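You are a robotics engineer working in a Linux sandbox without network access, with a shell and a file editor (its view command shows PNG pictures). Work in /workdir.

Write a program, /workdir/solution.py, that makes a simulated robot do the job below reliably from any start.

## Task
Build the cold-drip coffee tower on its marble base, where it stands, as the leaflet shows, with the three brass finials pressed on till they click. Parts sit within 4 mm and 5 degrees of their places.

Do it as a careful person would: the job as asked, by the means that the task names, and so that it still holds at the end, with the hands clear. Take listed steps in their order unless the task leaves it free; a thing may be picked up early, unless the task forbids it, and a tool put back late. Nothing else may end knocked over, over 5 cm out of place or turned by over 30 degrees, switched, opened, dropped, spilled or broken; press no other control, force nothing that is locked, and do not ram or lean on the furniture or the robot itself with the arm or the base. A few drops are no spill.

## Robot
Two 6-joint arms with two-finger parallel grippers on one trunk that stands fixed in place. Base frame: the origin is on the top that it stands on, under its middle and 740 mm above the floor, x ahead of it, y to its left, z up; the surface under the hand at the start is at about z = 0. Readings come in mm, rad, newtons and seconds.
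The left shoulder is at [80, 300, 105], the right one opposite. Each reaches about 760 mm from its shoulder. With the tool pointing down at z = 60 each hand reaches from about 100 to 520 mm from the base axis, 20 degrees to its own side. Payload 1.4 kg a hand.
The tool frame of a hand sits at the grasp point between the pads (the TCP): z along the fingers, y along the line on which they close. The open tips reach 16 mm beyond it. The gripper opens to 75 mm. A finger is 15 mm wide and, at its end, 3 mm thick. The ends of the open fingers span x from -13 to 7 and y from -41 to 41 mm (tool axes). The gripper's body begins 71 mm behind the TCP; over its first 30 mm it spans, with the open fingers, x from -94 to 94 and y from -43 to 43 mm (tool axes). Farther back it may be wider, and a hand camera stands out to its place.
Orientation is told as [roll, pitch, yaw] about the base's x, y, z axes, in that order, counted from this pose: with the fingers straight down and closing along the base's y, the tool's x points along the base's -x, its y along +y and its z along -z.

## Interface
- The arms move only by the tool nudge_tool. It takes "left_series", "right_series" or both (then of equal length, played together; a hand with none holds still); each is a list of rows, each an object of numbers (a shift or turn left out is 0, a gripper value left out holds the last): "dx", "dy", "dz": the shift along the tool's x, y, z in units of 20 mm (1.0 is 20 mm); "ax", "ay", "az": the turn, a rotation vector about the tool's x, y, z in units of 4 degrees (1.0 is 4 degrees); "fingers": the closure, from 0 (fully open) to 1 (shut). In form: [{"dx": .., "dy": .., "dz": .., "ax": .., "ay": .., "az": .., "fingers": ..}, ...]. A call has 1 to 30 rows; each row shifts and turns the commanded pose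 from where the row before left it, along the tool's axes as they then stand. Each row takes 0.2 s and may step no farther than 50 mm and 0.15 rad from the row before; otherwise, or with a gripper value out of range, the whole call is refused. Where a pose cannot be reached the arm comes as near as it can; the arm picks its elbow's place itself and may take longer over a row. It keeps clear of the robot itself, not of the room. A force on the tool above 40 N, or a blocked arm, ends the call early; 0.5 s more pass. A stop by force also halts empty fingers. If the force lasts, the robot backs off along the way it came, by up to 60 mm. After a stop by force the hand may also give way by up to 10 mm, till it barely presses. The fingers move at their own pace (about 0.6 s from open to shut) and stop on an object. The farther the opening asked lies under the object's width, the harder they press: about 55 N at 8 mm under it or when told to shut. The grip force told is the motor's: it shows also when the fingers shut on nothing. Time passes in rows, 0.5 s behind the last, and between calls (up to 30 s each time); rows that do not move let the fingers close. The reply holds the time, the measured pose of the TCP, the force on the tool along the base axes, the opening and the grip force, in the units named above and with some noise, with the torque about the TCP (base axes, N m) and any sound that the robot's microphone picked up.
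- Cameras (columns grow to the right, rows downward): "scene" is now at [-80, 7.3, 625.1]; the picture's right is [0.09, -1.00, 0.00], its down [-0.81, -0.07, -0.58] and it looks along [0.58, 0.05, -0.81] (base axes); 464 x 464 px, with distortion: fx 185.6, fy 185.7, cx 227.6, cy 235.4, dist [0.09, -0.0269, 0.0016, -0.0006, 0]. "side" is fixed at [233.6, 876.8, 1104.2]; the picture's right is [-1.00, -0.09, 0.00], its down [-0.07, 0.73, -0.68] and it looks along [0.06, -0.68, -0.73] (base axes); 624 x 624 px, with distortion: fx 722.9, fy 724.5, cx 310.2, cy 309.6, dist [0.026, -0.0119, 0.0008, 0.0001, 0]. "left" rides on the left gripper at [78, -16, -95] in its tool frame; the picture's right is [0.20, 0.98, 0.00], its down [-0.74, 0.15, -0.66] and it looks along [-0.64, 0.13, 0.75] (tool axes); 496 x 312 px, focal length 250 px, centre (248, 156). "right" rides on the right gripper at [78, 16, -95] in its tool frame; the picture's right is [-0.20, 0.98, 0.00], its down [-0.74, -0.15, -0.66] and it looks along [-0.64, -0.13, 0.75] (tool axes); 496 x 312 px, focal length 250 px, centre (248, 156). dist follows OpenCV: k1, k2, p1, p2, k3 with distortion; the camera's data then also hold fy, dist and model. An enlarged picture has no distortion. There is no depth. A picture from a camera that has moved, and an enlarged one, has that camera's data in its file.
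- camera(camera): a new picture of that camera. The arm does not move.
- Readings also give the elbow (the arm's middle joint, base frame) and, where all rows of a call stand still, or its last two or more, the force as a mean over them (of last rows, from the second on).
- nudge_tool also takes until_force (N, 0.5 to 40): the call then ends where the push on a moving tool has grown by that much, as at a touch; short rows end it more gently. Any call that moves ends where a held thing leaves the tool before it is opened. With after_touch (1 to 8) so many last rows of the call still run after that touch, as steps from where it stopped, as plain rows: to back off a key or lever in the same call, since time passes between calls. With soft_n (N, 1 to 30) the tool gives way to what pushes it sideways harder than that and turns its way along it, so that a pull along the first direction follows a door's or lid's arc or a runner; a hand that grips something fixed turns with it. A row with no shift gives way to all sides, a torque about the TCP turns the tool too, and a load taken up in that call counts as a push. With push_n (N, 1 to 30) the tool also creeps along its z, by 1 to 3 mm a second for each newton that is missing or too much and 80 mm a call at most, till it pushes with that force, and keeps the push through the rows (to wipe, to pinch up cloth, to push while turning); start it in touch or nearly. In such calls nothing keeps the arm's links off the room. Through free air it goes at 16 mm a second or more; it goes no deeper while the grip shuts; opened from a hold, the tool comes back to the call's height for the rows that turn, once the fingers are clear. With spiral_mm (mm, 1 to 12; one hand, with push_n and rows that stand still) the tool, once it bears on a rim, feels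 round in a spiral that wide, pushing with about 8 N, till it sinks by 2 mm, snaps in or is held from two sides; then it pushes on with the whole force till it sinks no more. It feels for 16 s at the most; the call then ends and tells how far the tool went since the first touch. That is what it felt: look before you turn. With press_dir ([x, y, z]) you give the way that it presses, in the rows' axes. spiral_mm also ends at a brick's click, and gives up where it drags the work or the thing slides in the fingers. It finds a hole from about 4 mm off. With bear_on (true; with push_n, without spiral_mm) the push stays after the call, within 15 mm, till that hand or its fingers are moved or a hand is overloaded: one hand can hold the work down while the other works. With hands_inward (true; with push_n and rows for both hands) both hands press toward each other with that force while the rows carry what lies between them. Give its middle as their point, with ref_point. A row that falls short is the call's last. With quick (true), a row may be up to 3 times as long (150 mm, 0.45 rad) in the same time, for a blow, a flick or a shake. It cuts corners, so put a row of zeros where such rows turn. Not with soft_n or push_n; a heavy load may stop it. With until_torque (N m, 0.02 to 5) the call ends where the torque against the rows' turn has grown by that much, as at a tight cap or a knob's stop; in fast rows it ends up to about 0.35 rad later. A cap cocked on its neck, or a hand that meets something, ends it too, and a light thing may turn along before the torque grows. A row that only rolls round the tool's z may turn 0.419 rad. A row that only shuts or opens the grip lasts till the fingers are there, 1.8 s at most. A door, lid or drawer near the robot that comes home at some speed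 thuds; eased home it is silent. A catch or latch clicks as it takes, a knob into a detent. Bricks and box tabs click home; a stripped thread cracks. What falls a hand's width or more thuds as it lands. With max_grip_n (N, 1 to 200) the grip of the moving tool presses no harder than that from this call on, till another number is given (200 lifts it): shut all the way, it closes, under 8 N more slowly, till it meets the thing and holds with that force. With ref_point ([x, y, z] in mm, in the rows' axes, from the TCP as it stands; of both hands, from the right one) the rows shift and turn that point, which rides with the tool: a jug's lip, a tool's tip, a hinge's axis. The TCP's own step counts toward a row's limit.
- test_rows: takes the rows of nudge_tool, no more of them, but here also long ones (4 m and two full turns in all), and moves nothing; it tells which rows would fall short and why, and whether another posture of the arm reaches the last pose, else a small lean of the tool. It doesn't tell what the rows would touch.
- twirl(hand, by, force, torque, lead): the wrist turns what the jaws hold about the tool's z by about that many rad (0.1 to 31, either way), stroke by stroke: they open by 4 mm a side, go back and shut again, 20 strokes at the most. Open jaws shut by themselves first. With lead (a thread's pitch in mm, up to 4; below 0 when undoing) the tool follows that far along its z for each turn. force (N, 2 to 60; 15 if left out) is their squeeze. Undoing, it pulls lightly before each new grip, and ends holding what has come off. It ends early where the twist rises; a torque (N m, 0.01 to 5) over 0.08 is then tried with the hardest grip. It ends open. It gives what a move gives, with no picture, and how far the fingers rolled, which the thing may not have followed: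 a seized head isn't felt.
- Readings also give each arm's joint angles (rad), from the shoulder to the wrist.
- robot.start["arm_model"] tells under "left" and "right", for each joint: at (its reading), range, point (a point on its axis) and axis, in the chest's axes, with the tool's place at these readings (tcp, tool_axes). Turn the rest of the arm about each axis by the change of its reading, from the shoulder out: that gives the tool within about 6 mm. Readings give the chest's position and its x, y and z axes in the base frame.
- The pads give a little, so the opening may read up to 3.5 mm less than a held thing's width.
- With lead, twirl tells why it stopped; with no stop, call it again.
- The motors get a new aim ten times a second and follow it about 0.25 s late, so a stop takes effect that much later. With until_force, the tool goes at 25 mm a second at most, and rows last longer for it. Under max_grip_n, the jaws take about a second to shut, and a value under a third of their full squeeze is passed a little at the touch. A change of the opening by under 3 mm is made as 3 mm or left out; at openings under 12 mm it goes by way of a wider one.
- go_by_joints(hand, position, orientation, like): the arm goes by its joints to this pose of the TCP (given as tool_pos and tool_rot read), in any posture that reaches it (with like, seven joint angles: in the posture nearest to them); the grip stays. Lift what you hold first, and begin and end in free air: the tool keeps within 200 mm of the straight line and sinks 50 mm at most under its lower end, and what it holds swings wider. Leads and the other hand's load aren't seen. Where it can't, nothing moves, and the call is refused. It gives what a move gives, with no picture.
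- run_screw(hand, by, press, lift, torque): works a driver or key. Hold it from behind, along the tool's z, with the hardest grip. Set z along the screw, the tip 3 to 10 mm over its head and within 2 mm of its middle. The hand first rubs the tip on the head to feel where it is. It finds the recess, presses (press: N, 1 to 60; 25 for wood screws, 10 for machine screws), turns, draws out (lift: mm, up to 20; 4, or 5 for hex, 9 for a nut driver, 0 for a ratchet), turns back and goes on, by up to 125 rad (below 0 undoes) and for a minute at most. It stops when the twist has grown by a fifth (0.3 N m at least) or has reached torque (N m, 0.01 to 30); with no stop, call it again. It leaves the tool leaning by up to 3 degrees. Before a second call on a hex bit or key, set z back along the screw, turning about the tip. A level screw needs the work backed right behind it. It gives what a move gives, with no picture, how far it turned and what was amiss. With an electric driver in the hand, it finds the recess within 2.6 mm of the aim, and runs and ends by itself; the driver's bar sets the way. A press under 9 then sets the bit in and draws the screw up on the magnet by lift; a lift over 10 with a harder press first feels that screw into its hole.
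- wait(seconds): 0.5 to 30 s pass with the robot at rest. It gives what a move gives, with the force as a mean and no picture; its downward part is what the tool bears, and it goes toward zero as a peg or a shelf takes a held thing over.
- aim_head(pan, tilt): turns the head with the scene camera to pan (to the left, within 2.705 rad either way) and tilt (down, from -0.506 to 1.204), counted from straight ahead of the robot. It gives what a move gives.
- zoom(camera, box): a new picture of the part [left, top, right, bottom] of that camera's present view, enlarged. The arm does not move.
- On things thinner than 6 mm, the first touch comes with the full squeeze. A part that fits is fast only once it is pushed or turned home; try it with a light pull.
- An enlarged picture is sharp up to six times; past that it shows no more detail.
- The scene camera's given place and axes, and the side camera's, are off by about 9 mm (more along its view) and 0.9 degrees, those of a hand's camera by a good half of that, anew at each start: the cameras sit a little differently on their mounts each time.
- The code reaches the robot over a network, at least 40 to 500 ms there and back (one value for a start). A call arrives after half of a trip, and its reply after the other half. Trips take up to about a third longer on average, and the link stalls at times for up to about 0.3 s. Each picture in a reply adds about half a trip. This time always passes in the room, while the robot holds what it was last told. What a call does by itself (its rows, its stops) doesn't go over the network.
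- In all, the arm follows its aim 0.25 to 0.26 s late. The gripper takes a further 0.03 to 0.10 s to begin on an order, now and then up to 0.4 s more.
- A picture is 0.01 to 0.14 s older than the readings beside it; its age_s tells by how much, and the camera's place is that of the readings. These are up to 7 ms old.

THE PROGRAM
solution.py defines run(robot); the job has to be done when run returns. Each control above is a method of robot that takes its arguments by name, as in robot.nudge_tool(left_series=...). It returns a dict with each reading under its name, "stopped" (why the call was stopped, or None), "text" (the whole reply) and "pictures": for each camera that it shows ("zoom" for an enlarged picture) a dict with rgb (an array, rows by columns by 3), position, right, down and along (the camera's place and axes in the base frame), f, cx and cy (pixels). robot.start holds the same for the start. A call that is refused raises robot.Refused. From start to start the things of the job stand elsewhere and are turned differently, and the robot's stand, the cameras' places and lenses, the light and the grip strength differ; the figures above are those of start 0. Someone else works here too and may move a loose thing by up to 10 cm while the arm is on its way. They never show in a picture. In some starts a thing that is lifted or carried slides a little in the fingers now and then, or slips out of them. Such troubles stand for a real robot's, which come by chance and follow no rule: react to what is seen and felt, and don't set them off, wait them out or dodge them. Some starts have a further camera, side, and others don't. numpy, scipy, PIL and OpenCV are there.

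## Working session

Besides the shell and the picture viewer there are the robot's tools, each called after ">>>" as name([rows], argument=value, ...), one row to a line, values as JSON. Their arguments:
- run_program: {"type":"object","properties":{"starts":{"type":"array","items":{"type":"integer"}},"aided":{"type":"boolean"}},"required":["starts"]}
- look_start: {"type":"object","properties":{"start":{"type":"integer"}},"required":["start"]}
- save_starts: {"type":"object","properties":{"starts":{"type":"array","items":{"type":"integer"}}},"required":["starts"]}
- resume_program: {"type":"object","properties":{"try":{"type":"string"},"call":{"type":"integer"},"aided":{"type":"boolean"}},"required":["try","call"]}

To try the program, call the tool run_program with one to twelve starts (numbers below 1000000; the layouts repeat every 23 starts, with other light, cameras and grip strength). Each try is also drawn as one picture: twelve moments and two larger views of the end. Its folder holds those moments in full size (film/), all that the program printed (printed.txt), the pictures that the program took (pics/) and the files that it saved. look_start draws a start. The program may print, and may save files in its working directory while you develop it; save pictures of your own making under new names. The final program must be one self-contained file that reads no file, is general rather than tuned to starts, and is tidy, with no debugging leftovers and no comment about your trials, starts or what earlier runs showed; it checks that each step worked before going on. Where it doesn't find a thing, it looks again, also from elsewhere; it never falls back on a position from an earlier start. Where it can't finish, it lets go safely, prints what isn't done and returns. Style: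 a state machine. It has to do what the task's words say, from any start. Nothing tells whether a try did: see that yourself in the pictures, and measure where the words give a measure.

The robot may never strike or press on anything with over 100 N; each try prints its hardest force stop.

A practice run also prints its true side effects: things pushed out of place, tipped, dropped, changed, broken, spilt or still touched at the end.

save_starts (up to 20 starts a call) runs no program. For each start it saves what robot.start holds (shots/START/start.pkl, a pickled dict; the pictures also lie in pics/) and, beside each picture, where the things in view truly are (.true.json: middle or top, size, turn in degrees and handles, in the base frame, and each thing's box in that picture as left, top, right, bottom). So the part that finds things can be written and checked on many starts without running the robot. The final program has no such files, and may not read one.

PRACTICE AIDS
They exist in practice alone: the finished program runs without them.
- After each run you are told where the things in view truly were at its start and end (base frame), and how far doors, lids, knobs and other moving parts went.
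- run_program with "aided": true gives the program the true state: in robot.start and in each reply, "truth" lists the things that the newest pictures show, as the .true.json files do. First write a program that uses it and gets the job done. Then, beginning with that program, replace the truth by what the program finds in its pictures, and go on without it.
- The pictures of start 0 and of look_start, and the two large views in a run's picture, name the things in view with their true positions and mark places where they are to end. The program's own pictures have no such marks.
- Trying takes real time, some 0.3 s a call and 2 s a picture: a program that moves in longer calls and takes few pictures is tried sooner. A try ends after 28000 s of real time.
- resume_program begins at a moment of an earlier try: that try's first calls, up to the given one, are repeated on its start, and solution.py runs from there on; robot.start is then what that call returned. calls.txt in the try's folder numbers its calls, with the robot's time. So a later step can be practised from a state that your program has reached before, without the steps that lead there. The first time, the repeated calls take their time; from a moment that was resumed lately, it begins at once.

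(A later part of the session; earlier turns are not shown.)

```bash
cd /workdir && wc -l src/*.py && cat build.sh
```

```text
   120 src/a_geometry.py
   248 src/b_shapes.py
   176 src/c_arm.py
   162 src/d_view.py
   222 src/e_world.py
   170 src/g_paths.py
   197 src/gs_search.py
   146 src/h_hands.py
   212 src/i_grasps.py
   145 src/j_eyes.py
   430 src/k_job.py
  2228 total
#!/bin/bash
# build.sh dev [state.pkl] [exp.py] | final
cd /workdir
if [ "$1" = dev ]; then (cat src/*.py dbg.py $3; echo "RESUME = '$2'") > solution.py
else cat src/*.py | grep -v '#dbg$' > solution.py; fi
python -c "import ast;ast.parse(open('/workdir/solution.py').read())"; wc -l solution.py
```

```bash
cd /workdir && cat src/a_geometry.py src/b_shapes.py src/c_arm.py
```

```text
"""Builds the cold-drip coffee tower on its marble base.

Every part is a solid of revolution, so one edge model serves to find it, to measure it and to keep clear of it.
A Kalman filter holds the places of the parts together with the errors of the arms and of their cameras; each
picture of the hand cameras corrects it. A state machine (class Job) takes the leaflet's steps one by one.
Lengths are in mm, angles in rad, forces in N; poses are 4 x 4 matrices in the base frame.
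"""
import math
from copy import copy
from dataclasses import dataclass, field, replace
from enum import Enum, auto

import cv2
import numpy as np
from scipy.linalg import block_diag
from scipy.sparse.csgraph import dijkstra
from scipy.spatial.transform import Rotation

# ---------------------------------------------------------------------------------------------------- geometry

DEG = math.pi / 180
UP = np.array([0.0, 0.0, 1.0])
LEVEL = np.eye(3)
CHANCE = np.random.default_rng(0)
DOWNWARD = np.diag([-1.0, 1.0, -1.0])


def norm(v):
    return np.linalg.norm(v, axis=-1)


def unit(v):
    v = np.asarray(v, float)
    return v / np.maximum(norm(v), 1e-12)[..., None]


def angle_between(a, b):
    return np.arccos(np.clip(np.sum(unit(a) * unit(b), -1), -1, 1))


def grid(*axes):
    """All combinations of the given values, as one flat array for each axis."""
    return [a.ravel() for a in np.meshgrid(*axes, indexing='ij')]


def turn(axis, angle):
    """Rotation matrices about the x, y or z axis (0, 1, 2)."""
    angle = np.asarray(angle, float)
    R = np.zeros(angle.shape + (3, 3))
    i, j = (axis + 1) % 3, (axis + 2) % 3
    R[..., axis, axis] = 1
    R[..., i, i] = R[..., j, j] = np.cos(angle)
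    R[..., j, i] = np.sin(angle)
    R[..., i, j] = -np.sin(angle)
    return R


def rotation(vector):
    return Rotation.from_rotvec(np.array(vector, float)).as_matrix()


def alignment(a, b):
    """The smallest rotation that takes the direction a to the direction b."""
    return rotation(unit(np.cross(a, b) + [1e-9, 0, 0]) * angle_between(a, b)[..., None])


def pose(position=(0, 0, 0), R=LEVEL):
    position = np.asarray(position, float)
    T = np.zeros(np.broadcast_shapes(position.shape[:-1], R.shape[:-2]) + (4, 4))
    T[..., :3, :3], T[..., :3, 3], T[..., 3, 3] = R, position, 1
    return T


def inverse(T):
    R = T[..., :3, :3].swapaxes(-1, -2)
    return pose(-(R @ T[..., :3, 3:])[..., 0], R)


def apply(T, points):
    return points @ T[..., :3, :3].swapaxes(-1, -2) + T[..., None, :3, 3]


def along(T, height):
    """The point at this height on the z axis of a pose."""
    return T[..., :3, 3] + height * T[..., :3, 2]


def shifted(T, shift):
    return pose(T[..., :3, 3] + shift, T[..., :3, :3])


def twist(T, x):
    """A pose shifted by x[:3] and turned by x[3:] about its own origin."""
    return pose(T[..., :3, 3] + x[..., :3], rotation(x[..., 3:6]) @ T[..., :3, :3])


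def between(A, B):
    """The twist that takes the pose A to the pose B."""
    turned = Rotation.from_matrix(B[..., :3, :3] @ A[..., :3, :3].swapaxes(-1, -2)).as_rotvec()
    return np.concatenate([B[..., :3, 3] - A[..., :3, 3], turned], -1)


def motion(points, origin):
    """How points move with a twist about the origin: n x 3 x 6."""
    arm = np.cross(LEVEL, (points - origin)[:, None, :]).swapaxes(1, 2)
    return np.concatenate([np.broadcast_to(LEVEL, arm.shape), arm], 2)


def transfer(origin, point):
    """The matrix that restates a twist about the origin as a twist about the point."""
    return np.vstack([motion(point[None], origin)[0], np.eye(6)[3:]])


def spread(shift, tilt, rise=None, spin=None):
    """The covariance of a twist; rise and spin are its parts along and about z."""
    rise = shift if rise is None else rise
    spin = tilt if spin is None else spin
    return np.diag(np.square([shift, shift, rise, tilt, tilt, spin]))


# ------------------------------------------------------------------------------------------------------ shapes

class Lathe:
    """A solid of revolution. Its profile (radius, height) runs from the foot outward, up and back in.

    marks are corners of the profile that show as a line though they are blunt, faint ones show no line;
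    a clear solid hides nothing.
    """

    def __init__(self, profile, at=(0, 0), marks=(), faint=(), clear=False):
        self.profile = p = np.array(profile, float)
        self.at, self.marks, self.faint, self.clear = np.array([*at, 0.0]), marks, faint, clear
        steps = np.diff(p, axis=0)
        self.length = norm(steps)
        self.normal = n = steps[:, ::-1] * [1, -1] / self.length[:, None]
        mitre = (n[:-1] + n[1:]) / np.maximum(1 + np.sum(n[:-1] * n[1:], 1), 0.5)[:, None]
        self.core = p - 0.25 * np.vstack([n[:1], mitre, n[-1:]])
        self.core[p[:, 0] == 0, 0] = 0
        self.centre = self.at + UP * (p[:, 1].min() + p[:, 1].max()) / 2
        self.reach = math.hypot(p[:, 0].max(), np.ptp(p[:, 1]) / 2)

    def edges(self, eye, pitch):
        """Points on the lines that show from the eye, pitch rad apart; rows hold a point and its tangent."""
        gap = pitch * max(norm(eye - self.centre), 60)
        rows = [self.flanks(eye - self.at, i, gap) for i in range(len(self.length))]
        rows += [self.circle(eye - self.at, i, gap) for i in range(1, len(self.length))]
        return np.vstack(rows) + np.r_[self.at, 0, 0, 0]

    def flanks(self, eye, i, gap):
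        (r0, z0), (r1, z1), (outward, upward) = self.profile[i], self.profile[i + 1], self.normal[i]
        count = round(self.length[i] / gap)
        grazing = (outward * r0 + upward * (z0 - eye[2])) / (outward * norm(eye[:2]) + 1e-9)
        if outward < 0.05 or abs(grazing) >= 1 or not count:
            return np.zeros((0, 6))
        side, s = grid([1, -1], (np.arange(count) + 0.5) / count)
        a = math.atan2(eye[1], eye[0]) + side * math.acos(grazing)
        radial = np.c_[np.cos(a), np.sin(a), 0 * a]
        run = (r1 - r0) * radial + (z1 - z0) * UP
        return np.c_[r0 * radial + z0 * UP + s[:, None] * run, unit(run)]

    def circle(self, eye, i, gap):
        (r, z), before, after = self.profile[i], self.normal[i - 1], self.normal[i]
        if r == 0 or i in self.faint:
            return np.zeros((0, 6))
        count = max(8, int(2 * math.pi * r / gap))
        a = (np.arange(count) + 0.5) * 2 * math.pi / count
        facing = [n[0] * (norm(eye[:2]) * np.cos(a) - r) + n[1] * (eye[2] - z) > 0 for n in (before, after)]
        convex = before[0] * after[1] - before[1] * after[0] > 1e-3
        sharp = before @ after < 0.55 or i in self.marks
        shows = (facing[0] != facing[1]) & convex | (facing[0] & facing[1] | self.clear) & sharp
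        a = a[shows] + math.atan2(eye[1], eye[0])
        return np.c_[r * np.cos(a), r * np.sin(a), 0 * a + z, -np.sin(a), np.cos(a), 0 * a]

    def hides(self, eye, points):
        """Which of the points lie behind the solid."""
        rays, centre = points - eye, self.centre - eye
        nearest = np.clip(rays @ centre / np.sum(rays * rays, 1), 0, 1)
        hidden = norm(rays * nearest[:, None] - centre) < self.reach
        if self.clear or not hidden.any():
            return np.zeros(len(points), bool)
        (ex, ey, ez), (dx, dy, dz) = eye - self.at, rays[hidden].T[:, :, None]
        (r0, z0), (widen, rise) = self.core[:-1].T, np.diff(self.core, axis=0).T
        with np.errstate(invalid='ignore', divide='ignore'):
            r, dr = r0 + widen / rise * (ez - z0), widen / rise * dz
            a, b, c = dx * dx + dy * dy - dr * dr, ex * dx + ey * dy - r * dr, ex * ex + ey * ey - r * r
            t = (np.multiply.outer([1, -1], np.sqrt(b * b - a * c)) - b) / a
            cone = ((t > 0) & (t < 1) & (np.abs((ez + t * dz - z0) / rise - 0.5) <= 0.5)).any(0)
            t = (z0 + rise / 2 - ez) / dz
            disc = (t > 0) & (t < 1) & (np.abs((np.hypot(ex + t * dx, ey + t * dy) - r0) / widen - 0.5) <= 0.5)
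        hidden[hidden] = np.where(np.abs(rise) < 0.3, disc, cone).any(1)
        return hidden


class Wire:
    """A chain of straight edges."""

    def __init__(self, corners):
        self.corners = np.array(corners, float)

    def edges(self, eye, pitch):
        rows = []
        for a, b in zip(self.corners[:-1], self.corners[1:]):
            count = max(1, int(norm(b - a) / (pitch * norm((a + b) / 2 - eye))))
            s = (np.arange(count) + 0.5) / count
            rows.append(np.c_[a + s[:, None] * (b - a), np.tile(unit(b - a), (count, 1))])
        return np.vstack(rows)

    @staticmethod
    def hides(eye, points):
        return np.zeros(len(points), bool)


class Slab(Wire):
    """A rectangular plate whose top lies at z = 0."""

    def __init__(self, near, far, half_width, thickness):
        super().__init__([(x, y * half_width, 0) for x, y in ((near, 1), (near, -1), (far, -1), (far, 1), (near, 1))])
        self.thickness = thickness

    def edges(self, eye, pitch):
        top = super().edges(eye, pitch)
        faces_eye = np.sum(np.cross(top[:, 3:], UP) * (eye - top[:, :3]), 1) > 0
        return np.vstack([top, top[faces_eye] - [0, 0, self.thickness, 0, 0, 0]])


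class Placed:
    """A shape at a pose."""

    def __init__(self, shape, T):
        self.shape, self.pose, self.inverse = shape, T, inverse(T)

    def edges(self, eye, pitch):
        rows = self.shape.edges(apply(self.inverse, eye[None])[0], pitch)
        return np.c_[apply(self.pose, rows[:, :3]), rows[:, 3:] @ self.inverse[:3, :3]]

    def hides(self, eye, points):
        return self.shape.hides(apply(self.inverse, eye[None])[0], apply(self.inverse, points))


@dataclass(eq=False)
class Kind:
    """A kind of thing, in its own frame: z runs up its axis from the foot.

    shape is what the cameras see; tubes (inner radius, outer radius, bottom, top, x, y) are the room that it takes;
    coat (material, radius, bottom, top) is a cylinder that shows its colour; spins are its distinct turns about z.
    """
    name: str
    shape: list
    tubes: list = ()
    coat: tuple = None
    spins: tuple = (0,)

    def __post_init__(self):
        self.tubes = np.array([(*tube, 0, 0)[:6] for tube in self.tubes], float).reshape(-1, 6)
        self.height = self.tubes[:, 3].max(initial=0)
        self.radius = self.tubes[:, 1].max(initial=0)

    def edges(self, eye, pitch):
        return np.vstack([piece.edges(eye, pitch) for piece in self.shape])

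    def hides(self, eye, points):
        return np.any([piece.hides(eye, points) for piece in self.shape], 0)

    def spheres(self):
        """Spheres (x, y, z, radius) that trace the thing's outside."""
        rows = []
        for inner, outer, bottom, top, x, y in self.tubes:
            size = min(outer, (top - bottom) / 2, 10)
            for ring in np.arange(outer - size, inner - size, -22).clip(0):
                count = 1 + int(2 * math.pi * ring / 17)
                a, z = grid(np.arange(count) * 2 * math.pi / count,
                            np.linspace(bottom + size, top - size, 1 + math.ceil((top - bottom - 2 * size) / 16)))
                rows.append(np.c_[x + ring * np.cos(a), y + ring * np.sin(a), z, 0 * z + size])
        return np.vstack(rows)

    def coat_points(self):
        _, radius, bottom, top = self.coat
        a = np.arange(13) * 2 * math.pi * 5 / 13
        return np.c_[radius * np.cos(a), radius * np.sin(a), np.linspace(bottom, top, 13)]

    def foot_height(self, tilt):
        """How high its foot is over the floor when it is tilted by so much."""
        corners = np.vstack([self.tubes[:, [1, 2]], self.tubes[:, [1, 3]]])
        return (np.stack([np.sin(tilt), -np.cos(tilt)], -1) @ corners.T).max(-1)

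    def resting(self, tilt, heading):
        """Its poses at these tilts toward these headings, with its middle over the origin and touching z = 0."""
        R = turn(2, heading) @ turn(1, tilt)
        return pose(-self.height / 2 * R[..., 2] * [1, 1, 0] + self.foot_height(tilt)[..., None] * UP, R)

    def stances(self, headings):
        """The poses in which it stays standing or, toward so many headings, lying."""
        if len(self.spins) > 1:
            return self.resting(np.zeros(len(self.spins)), np.array(self.spins))
        tilts = np.arange(181) * DEG
        middle = np.pad(self.foot_height(tilts) + np.cos(tilts) * self.height / 2, 1, 'reflect')
        steady = tilts[(middle[1:-1] < middle[:-2]) & (middle[1:-1] < middle[2:])]
        tilt, heading = grid(steady, np.arange(headings) * 2 * math.pi / headings)
        distinct = (np.sin(tilt) > 0.1) | (heading == 0)
        return self.resting(tilt[distinct], heading[distinct])


PINS = [(62 * math.cos(a), 62 * math.sin(a)) for a in (0, 120 * DEG, 240 * DEG)]
MAT_TOP = 8
BASE_TOP = 20
SHELF_TOP = 10
PIN_LENGTH = 21
STEP = 32


def post(name, shoulder, wood):
    top = shoulder + PIN_LENGTH
    profile = [(0, 0), (8.4, 0), (9.1, 0.7), (9.1, 14), (9.3, 14.2), (9.3, shoulder), (4.75, shoulder),
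               (4.75, top - 1.2), (3.55, top), (0, top)]
    return Kind(name, [Lathe(profile, marks=(3,), faint=(4,))], [(0, 9.3, 0, shoulder), (0, 4.75, shoulder, top)],
                (wood, 0, 18, shoulder - 4))


def vessel(name, top, glass):
    profile = [(0, 0), (2.8, 0), (3.6, 8.7), (21.6, 21.3), (21.6, STEP), (28, STEP), (28, top), (25, top),
               (25, STEP + 3), (0, STEP + 3)]
    return Kind(name, [Lathe(profile, faint=(2, 8))], [(25, 28, STEP, top), (0, 21.3, 19, STEP + 3), (0, 6, 0, 19)],
                (glass, 17, 45, top - 8))


THIRD_TURN = tuple(np.arange(-56, 60, 8) * DEG)
HOLDERS = [(78, 255), (78, -160)]
HOLDER_TOP = 37
STANDS = [(-70, 272), (-70, -272)]
BASE = Kind('marble base',
            [Lathe([(0, 0), (85, 0), (85, 18), (83, 20), (0, 20)], marks=(2,)),
             Lathe([(36.5, 20), (41.5, 20), (41.5, 22.5), (36.5, 22.5), (36.5, 20.01)])]
            + [Lathe([(0, 20), (4.75, 20), (4.75, 29.8), (3.55, 31), (0, 31)], at=pin) for pin in PINS],
            [(0, 85, 0, 20)] + [(0, 4.75, 20, 31, *pin) for pin in PINS], spins=THIRD_TURN)
BARE_BASE = Kind('marble base', BASE.shape[:2], BASE.tubes[:1], ('white', 55, 19, 21), THIRD_TURN)
MAT = Kind('mat',
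           [Slab(-146, 124, 372, MAT_TOP)]
           + [Lathe([(22.5, 0), (27, 0), (27, HOLDER_TOP), (22.5, HOLDER_TOP), (22.5, 0.01)], at=at) for at in HOLDERS],
           [(22.5, 27, 0, HOLDER_TOP, *at) for at in HOLDERS] + [(30, 55, 0, 12, *at) for at in STANDS])
CARAFE = Kind('carafe',
              [Lathe([(0, 0), (35.6, 0), (35.6, 50), (24.3, 70), (24.3, 92), (22, 92), (22, 89)], clear=True),
               Lathe([(24.3, 72), (26.3, 72), (26.3, 85.8), (24.3, 85.8), (24.3, 72.01)])],
              [(0, 36, 0, 54), (0, 31, 54, 64), (0, 26.3, 64, 92)], ('cork', 25, 78, 80))
LONG_POST = post('long post', 120, 'oak')
SHORT_POST = post('short post', 105, 'walnut')
SHELF = Kind('shelf',
             [Lathe([(22, 0), (76, 0), (76, 10), (22, 10), (22, 0.01)])]
             + [Lathe([(6.4, 10), (5.4, 10), (5.4, 9)], at=pin, clear=True) for pin in PINS],
             [(22, 76, 0, 10)], ('walnut', 66, 6, 8), THIRD_TURN)
CUP = vessel('brew cup', 90, 'amber')
TANK = vessel('water tank', 109, 'blue')
FILTER = Kind('filter disc',
              [Lathe([(0, 0), (23.5, 0), (23.5, 3.3), (2.4, 3.3), (2.4, 30.5), (7, 30.5), (7, 44), (4.3, 47), (0, 47)])],
              [(0, 23.5, 0, 4), (0, 2.4, 4, 31), (0, 7, 31, 47)], ('white', 16, 2, 3))
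SCREEN = Kind('drip screen',
              [Lathe([(0, 0), (21.5, 0), (23.3, 1), (23.3, 5.2), (29.5, 5.2), (29.5, 8), (15, 8), (15, 21.3),
                      (14, 22.3), (10.8, 22.3), (10.8, 8), (0, 8)], faint=(10,))],
              [(0, 23.5, 0, 5), (0, 29.5, 5, 8), (0, 15, 8, 22)], ('steel', 17, 7, 12))
LID = Kind('lid',
           [Lathe([(0, 0), (21.8, 0), (24, 1.8), (24, 7), (29.5, 7), (29.5, 12), (28, 13.5), (5.8, 13.5), (5.8, 17),
                   (9.8, 20), (9.8, 31), (8, 33), (0, 33)], marks=(1, 5, 6, 9, 10, 11))],
           [(0, 24, 0, 7), (0, 29.5, 7, 13.5), (0, 9.8, 13.5, 33)], ('walnut', 20, 9, 13))
FINIAL = Kind('finial',
              [Lathe([(0, 11), (5.25, 11), (5.25, 0), (8.7, 0), (9.5, 0.8), (9.5, 11.5), (11.05, 15.5), (10.7, 21.5),
                      (7.4, 25.3), (0, 26.5)], marks=(4, 5), faint=(1,))],
              [(0, 9.5, 0, 12), (0, 11, 12, 22), (0, 7.5, 22, 26.5)], ('brass', 4, 5, 21))


# -------------------------------------------------------------------------------------------------------- arms

SHOULDER_OUT, SHOULDER_UP, UPPER_ARM, FOREARM, FOREARM_BEND, WRIST_LINK = 20, 105, 264, 252.24, 0.2402, 74
TOOL_OFFSET = np.array([44, 0, 166.3])
JOINT_LOW = np.array([-1.9, -1.536, 0.3, -1.536, -1.536, -2.059])
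JOINT_HIGH = np.array([1.9, 2.059, 3.054, 1.536, 1.536, 2.059])
JOINT_STIFFNESS = np.array([80, 80, 80, 10, 10, 10]) * 1000
FULL_OPENING = 75

FINGER_SPHERES = np.array([
    (5, 14, 2), (-5, 14, 2), (4.5, 8, 2.5), (-9, 8, 2.5), (4, 1, 3), (-5, 1, 3), (-14, 1, 3), (3, -8, 4), (-10, -8, 4),
    (-22, -8, 4), (2, -18, 6), (-14, -18, 6), (-29, -18, 6), (0, -31, 9), (-20, -31, 9), (-38, -31, 9), (-2, -46, 13),
    (-28, -46, 13), (-52, -46, 11), (-4, -61, 15), (-35, -61, 15), (-64, -61, 13), (-88, -63, 12)], float)
PALM_SPHERES = np.array([(x, y, -81, 14) for x in (-89, -68, -47, -26, -5) for y in (-32, -11, 11, 32)]
                        + [(-44, 0, z, 35) for z in (-112, -140, -170)], float)
FINGER_EDGE = np.array([(6.9, 27.2, -58), (7, 7.7, -10.5), (7, 2.95, 16), (7, 0.1, 16), (-6.1, 0.1, 16),
                        (-48.9, 2, -34.1)])
FINGER_PLANES = np.array([(1, 0, 0, 7.7), (0, 0, 1, 17), (0, 0, -1, 71), (-0.751, 0, 0.66, 17.5),
                          (-0.34, 0, 0.94, 22), (0, -1, -0.04, -0.2), (0, 1, 0.33, 9.5)])
PALM_PLANES = np.array([(1, 0, 0, 9), (-1, 0, 0, 104), (0, 1, 0, 47), (0, -1, 0, 47), (0, 0, 1, -52), (0, 0, -1, 92)])


def chain(q):
    """Shoulder, elbow, wrist, the wrist link's frame and the tool's pose, seen from the arm's foot."""
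    swivel = turn(2, q[..., 0])

    def link(length, pitch):
        return length * (np.sin(pitch)[..., None] * swivel[..., 0] + np.cos(pitch)[..., None] * UP)

    pitch = q[..., 1:4].sum(-1)
    shoulder = SHOULDER_OUT * swivel[..., 0] + SHOULDER_UP * UP
    elbow = shoulder + link(UPPER_ARM, q[..., 1])
    wrist = elbow + link(FOREARM, q[..., 1] + q[..., 2] - FOREARM_BEND)
    knuckle = pose(wrist + link(WRIST_LINK, pitch), swivel @ turn(1, pitch))
    return shoulder, elbow, wrist, knuckle, knuckle @ pose(R=turn(0, q[..., 4]) @ turn(2, q[..., 5])) @ pose(TOOL_OFFSET)


def unchain(T):
    """The joint angles for tool poses seen from the arm's foot; beyond reach the elbow is out of its range."""
    x, y, z = np.moveaxis(T[..., :3, 3] - T[..., :3, :3] @ TOOL_OFFSET, -1, 0)
    swivel = np.arctan2(y, x)
    R = turn(2, -swivel) @ T[..., :3, :3]
    pitch = (np.arctan2(R[..., 0, 2], R[..., 2, 2]) + math.pi / 2) % (2 * math.pi) - math.pi / 2
    out = np.hypot(x, y) - SHOULDER_OUT - WRIST_LINK * np.sin(pitch)
    up = z - SHOULDER_UP - WRIST_LINK * np.cos(pitch)
    fold = np.arccos(np.clip((out ** 2 + up ** 2 - UPPER_ARM ** 2 - FOREARM ** 2) / (2 * UPPER_ARM * FOREARM), -1, 1))
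    lean = np.arctan2(out, up) - np.arctan2(FOREARM * np.sin(fold), UPPER_ARM + FOREARM * np.cos(fold))
    return np.stack([swivel, lean, fold + FOREARM_BEND, pitch - lean - fold - FOREARM_BEND,
                     -np.arcsin(np.clip(R[..., 1, 2], -1, 1)), np.arctan2(R[..., 1, 0], R[..., 1, 1])], -1)


def slack(q):
    """How far joint angles keep from the nearest limit; an arm near full stretch counts as near a limit."""
    room = np.minimum(q - JOINT_LOW, JOINT_HIGH - q)
    return np.minimum(room.min(-1), 0.4 * (q[..., 2] - 0.45))


def weight_torques(q):
    """The torque (N m) of the arm's own weight about the shoulder, the elbow and the wrist's first two joints."""
    shoulder, elbow, wrist, knuckle, tool = chain(q)
    masses = [(1.2, (shoulder + elbow) / 2), (0.9, (elbow + wrist) / 2), (0.45, along(knuckle, -15)),
              (0.9, knuckle[..., :3, 3] + 54 * tool[..., :3, 2])]
    joints = [(shoulder, 1), (elbow, 1), (wrist, 1), (knuckle[..., :3, 3], 0)]
    return np.stack([sum(np.sum(np.cross(centre - pivot, -9.81e-3 * mass * UP) * knuckle[..., :3, axis], -1)
                         for mass, centre in masses[i:]) for i, (pivot, axis) in enumerate(joints)], -1)


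def inside_hull(planes, eye, points):
    """Whether the lines from the eye to the points cut the convex solid with normal . x <= offset for all planes."""
    room = planes[:, 3] - planes[:, :3] @ eye
    rate = (points - eye) @ planes[:, :3].T
    with np.errstate(divide='ignore', invalid='ignore'):
        t = room / rate
    return np.where(rate < 0, t, 0).max(1, initial=0) < np.where(rate >= 0, t, 1).min(1, initial=1)


class Arm:
    """One arm: its readings, and the errors that turn them into its true pose.

    The errors are the twist of its mount, the offsets of its joints, their give under the arm's weight and
    the play at the wrist, which changes with every move.
    """
    MOUNT, OFFSETS, GIVE, PLAY = slice(0, 6), slice(6, 12), slice(12, 16), slice(16, 22)
    USUAL_ERRORS = np.r_[0, 0, 0, 0, -0.8 * DEG, 0, np.zeros(6), np.array([0.05, 0.1, 0.2, 1]) * DEG, np.zeros(6)]
    ERROR_SIZES = np.r_[10, 4, 3, np.array([0.4, 0.5, 0.3, 0.5, 0.5, 0.5, 3, 3, 3, 0.05, 0.1, 0.25, 0.7]) * DEG,
                        0.6, 0.6, 0.6, np.full(3, 0.18 * DEG)]

    def __init__(self, side):
        self.side = side
        self.sign = sign = 1 if side == 'left' else -1
        self.foot = pose((60, 300 * sign, 0))
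        self.errors = self.USUAL_ERRORS.copy()
        axes = [(0.203 * sign, 0.9792, 0), (-0.7386, 0.1532 * sign, -0.6565), (-0.6428, 0.1332 * sign, 0.7543)]
        self.camera_mount = pose((78, -16 * sign, -95), Rotation.from_matrix(np.transpose(axes)).as_matrix())
        stick = np.linspace((-10, 0, -121, 11), (62, -13 * sign, -110, 11), 5)
        self.bulk = np.vstack([PALM_SPHERES, stick, (81, -16 * sign, -105, 21)])
        self.q = self.command = None
        self.opening, self.sag = FULL_OPENING, np.zeros(6)
        self.slots = self.camera = self.fingers = self.held = self.colour_cast = None

    def read(self, reply):
        turned = Rotation.from_euler('xyz', reply[f'{self.side}_tool_rot']).as_matrix()
        self.q = unchain(inverse(self.foot) @ pose(reply[f'{self.side}_tool_pos'], turned @ DOWNWARD))
        self.opening = reply[f'{self.side}_finger_gap']
        self.force = np.array(reply.get(f'{self.side}_mean force', reply[f'{self.side}_ft_force']), float)  #dbg

    def nominal(self, q):
        return self.foot @ chain(q)[-1]

    def bends(self, q, errors):
        give = errors[..., self.GIVE] * weight_torques(q)
        return errors[..., self.OFFSETS] + np.pad(give, [(0, 0)] * (give.ndim - 1) + [(1, 1)])

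    def frames(self, q, errors=None):
        """The arm's true mount and, seen from it, its chain at these readings."""
        errors = self.errors if errors is None else errors
        return twist(self.foot, errors[..., self.MOUNT]), chain(q + self.bends(q, errors))

    def tool(self, q=None, errors=None):
        """The true pose of the tool at these readings."""
        errors = self.errors if errors is None else errors
        mount, links = self.frames(self.q if q is None else q, errors)
        return twist(mount @ links[-1] @ pose(-TOOL_OFFSET), errors[..., self.PLAY]) @ pose(TOOL_OFFSET)

    def joints(self, T):
        """The readings at which the tool truly has these poses."""
        T = twist(T @ pose(-TOOL_OFFSET), -self.errors[self.PLAY]) @ pose(TOOL_OFFSET)
        true = unchain(inverse(twist(self.foot, self.errors[self.MOUNT])) @ T)
        return true - self.bends(true - self.errors[self.OFFSETS], self.errors)

    def lead_per_newton(self, q):
        """How far the command has to run ahead of the soft joints for the tool to push straight down with 1 N."""
        heights = self.nominal(q[..., None, :] + 1e-4 * np.eye(7, 6))[..., 2, 3]
        return (heights[..., 6:] - heights[..., :6]) / 1e-4 / JOINT_STIFFNESS

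    def sensitivity(self):
        """The twist of the tool for each of the errors: 6 x 22."""
        nudges = np.diag(self.ERROR_SIZES * 1e-3)
        return between(self.tool(), self.tool(errors=self.errors + nudges)).T / (self.ERROR_SIZES * 1e-3)

    def hand_spheres(self, opening):
        """Spheres (x, y, z, radius) in the tool's frame that fill the hand and its camera."""
        x, z, radius = FINGER_SPHERES.T
        y = opening / 2 + 0.03 * (16 - z) + radius
        return np.vstack([np.c_[x, y, z, radius], np.c_[x, -y, z, radius], self.bulk])

    def link_spheres(self, q):
        """Centres and radii of spheres that fill the wrist, the forearm and, the last six, the upper arm."""
        mount, (shoulder, elbow, wrist, knuckle, _) = self.frames(q)
        s = np.linspace(0, 1, 6)[:, None]
        links = [a[..., None, :] * (1 - s) + b[..., None, :] * s for a, b in ((wrist, elbow), (elbow, shoulder))]
        motors = apply(knuckle, np.array([(-62, 0, -14), (0, 0, -35)], float))
        return apply(mount, np.concatenate([motors] + links, -2)), np.r_[50, 42, np.full(6, 46), np.full(6, 40)]

    def hides(self, eye, points, own):
        """Which points the arm hides from the eye; own tells that the eye is the arm's own camera."""
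        tool = self.tool()
        local_eye, local = apply(inverse(tool), eye[None])[0], apply(inverse(tool), points)
        hidden = inside_hull(PALM_PLANES, local_eye, local)
        for mirror in ([1, 1, 1], [1, -1, 1]):
            shift = [0, self.opening / 2, 0]
            hidden |= inside_hull(FINGER_PLANES, local_eye * mirror - shift, local * mirror - shift)
        if not own:
            centres, radii = self.link_spheres(self.q)
            centres, radii = np.vstack([centres, apply(tool, self.bulk[:, :3])]) - eye, np.r_[radii, self.bulk[:, 3]]
            rays = points - eye
            nearest = np.clip(rays @ centres.T / np.sum(rays * rays, 1)[:, None], 0, 1)
            hidden |= (norm(nearest[..., None] * rays[:, None] - centres) < radii).any(1)
        return hidden


def finger_kind(opening):
    edge = FINGER_EDGE + [0, opening / 2, 0]
    return Kind('fingers', [Wire(edge), Wire(edge * [1, -1, 1])])
```

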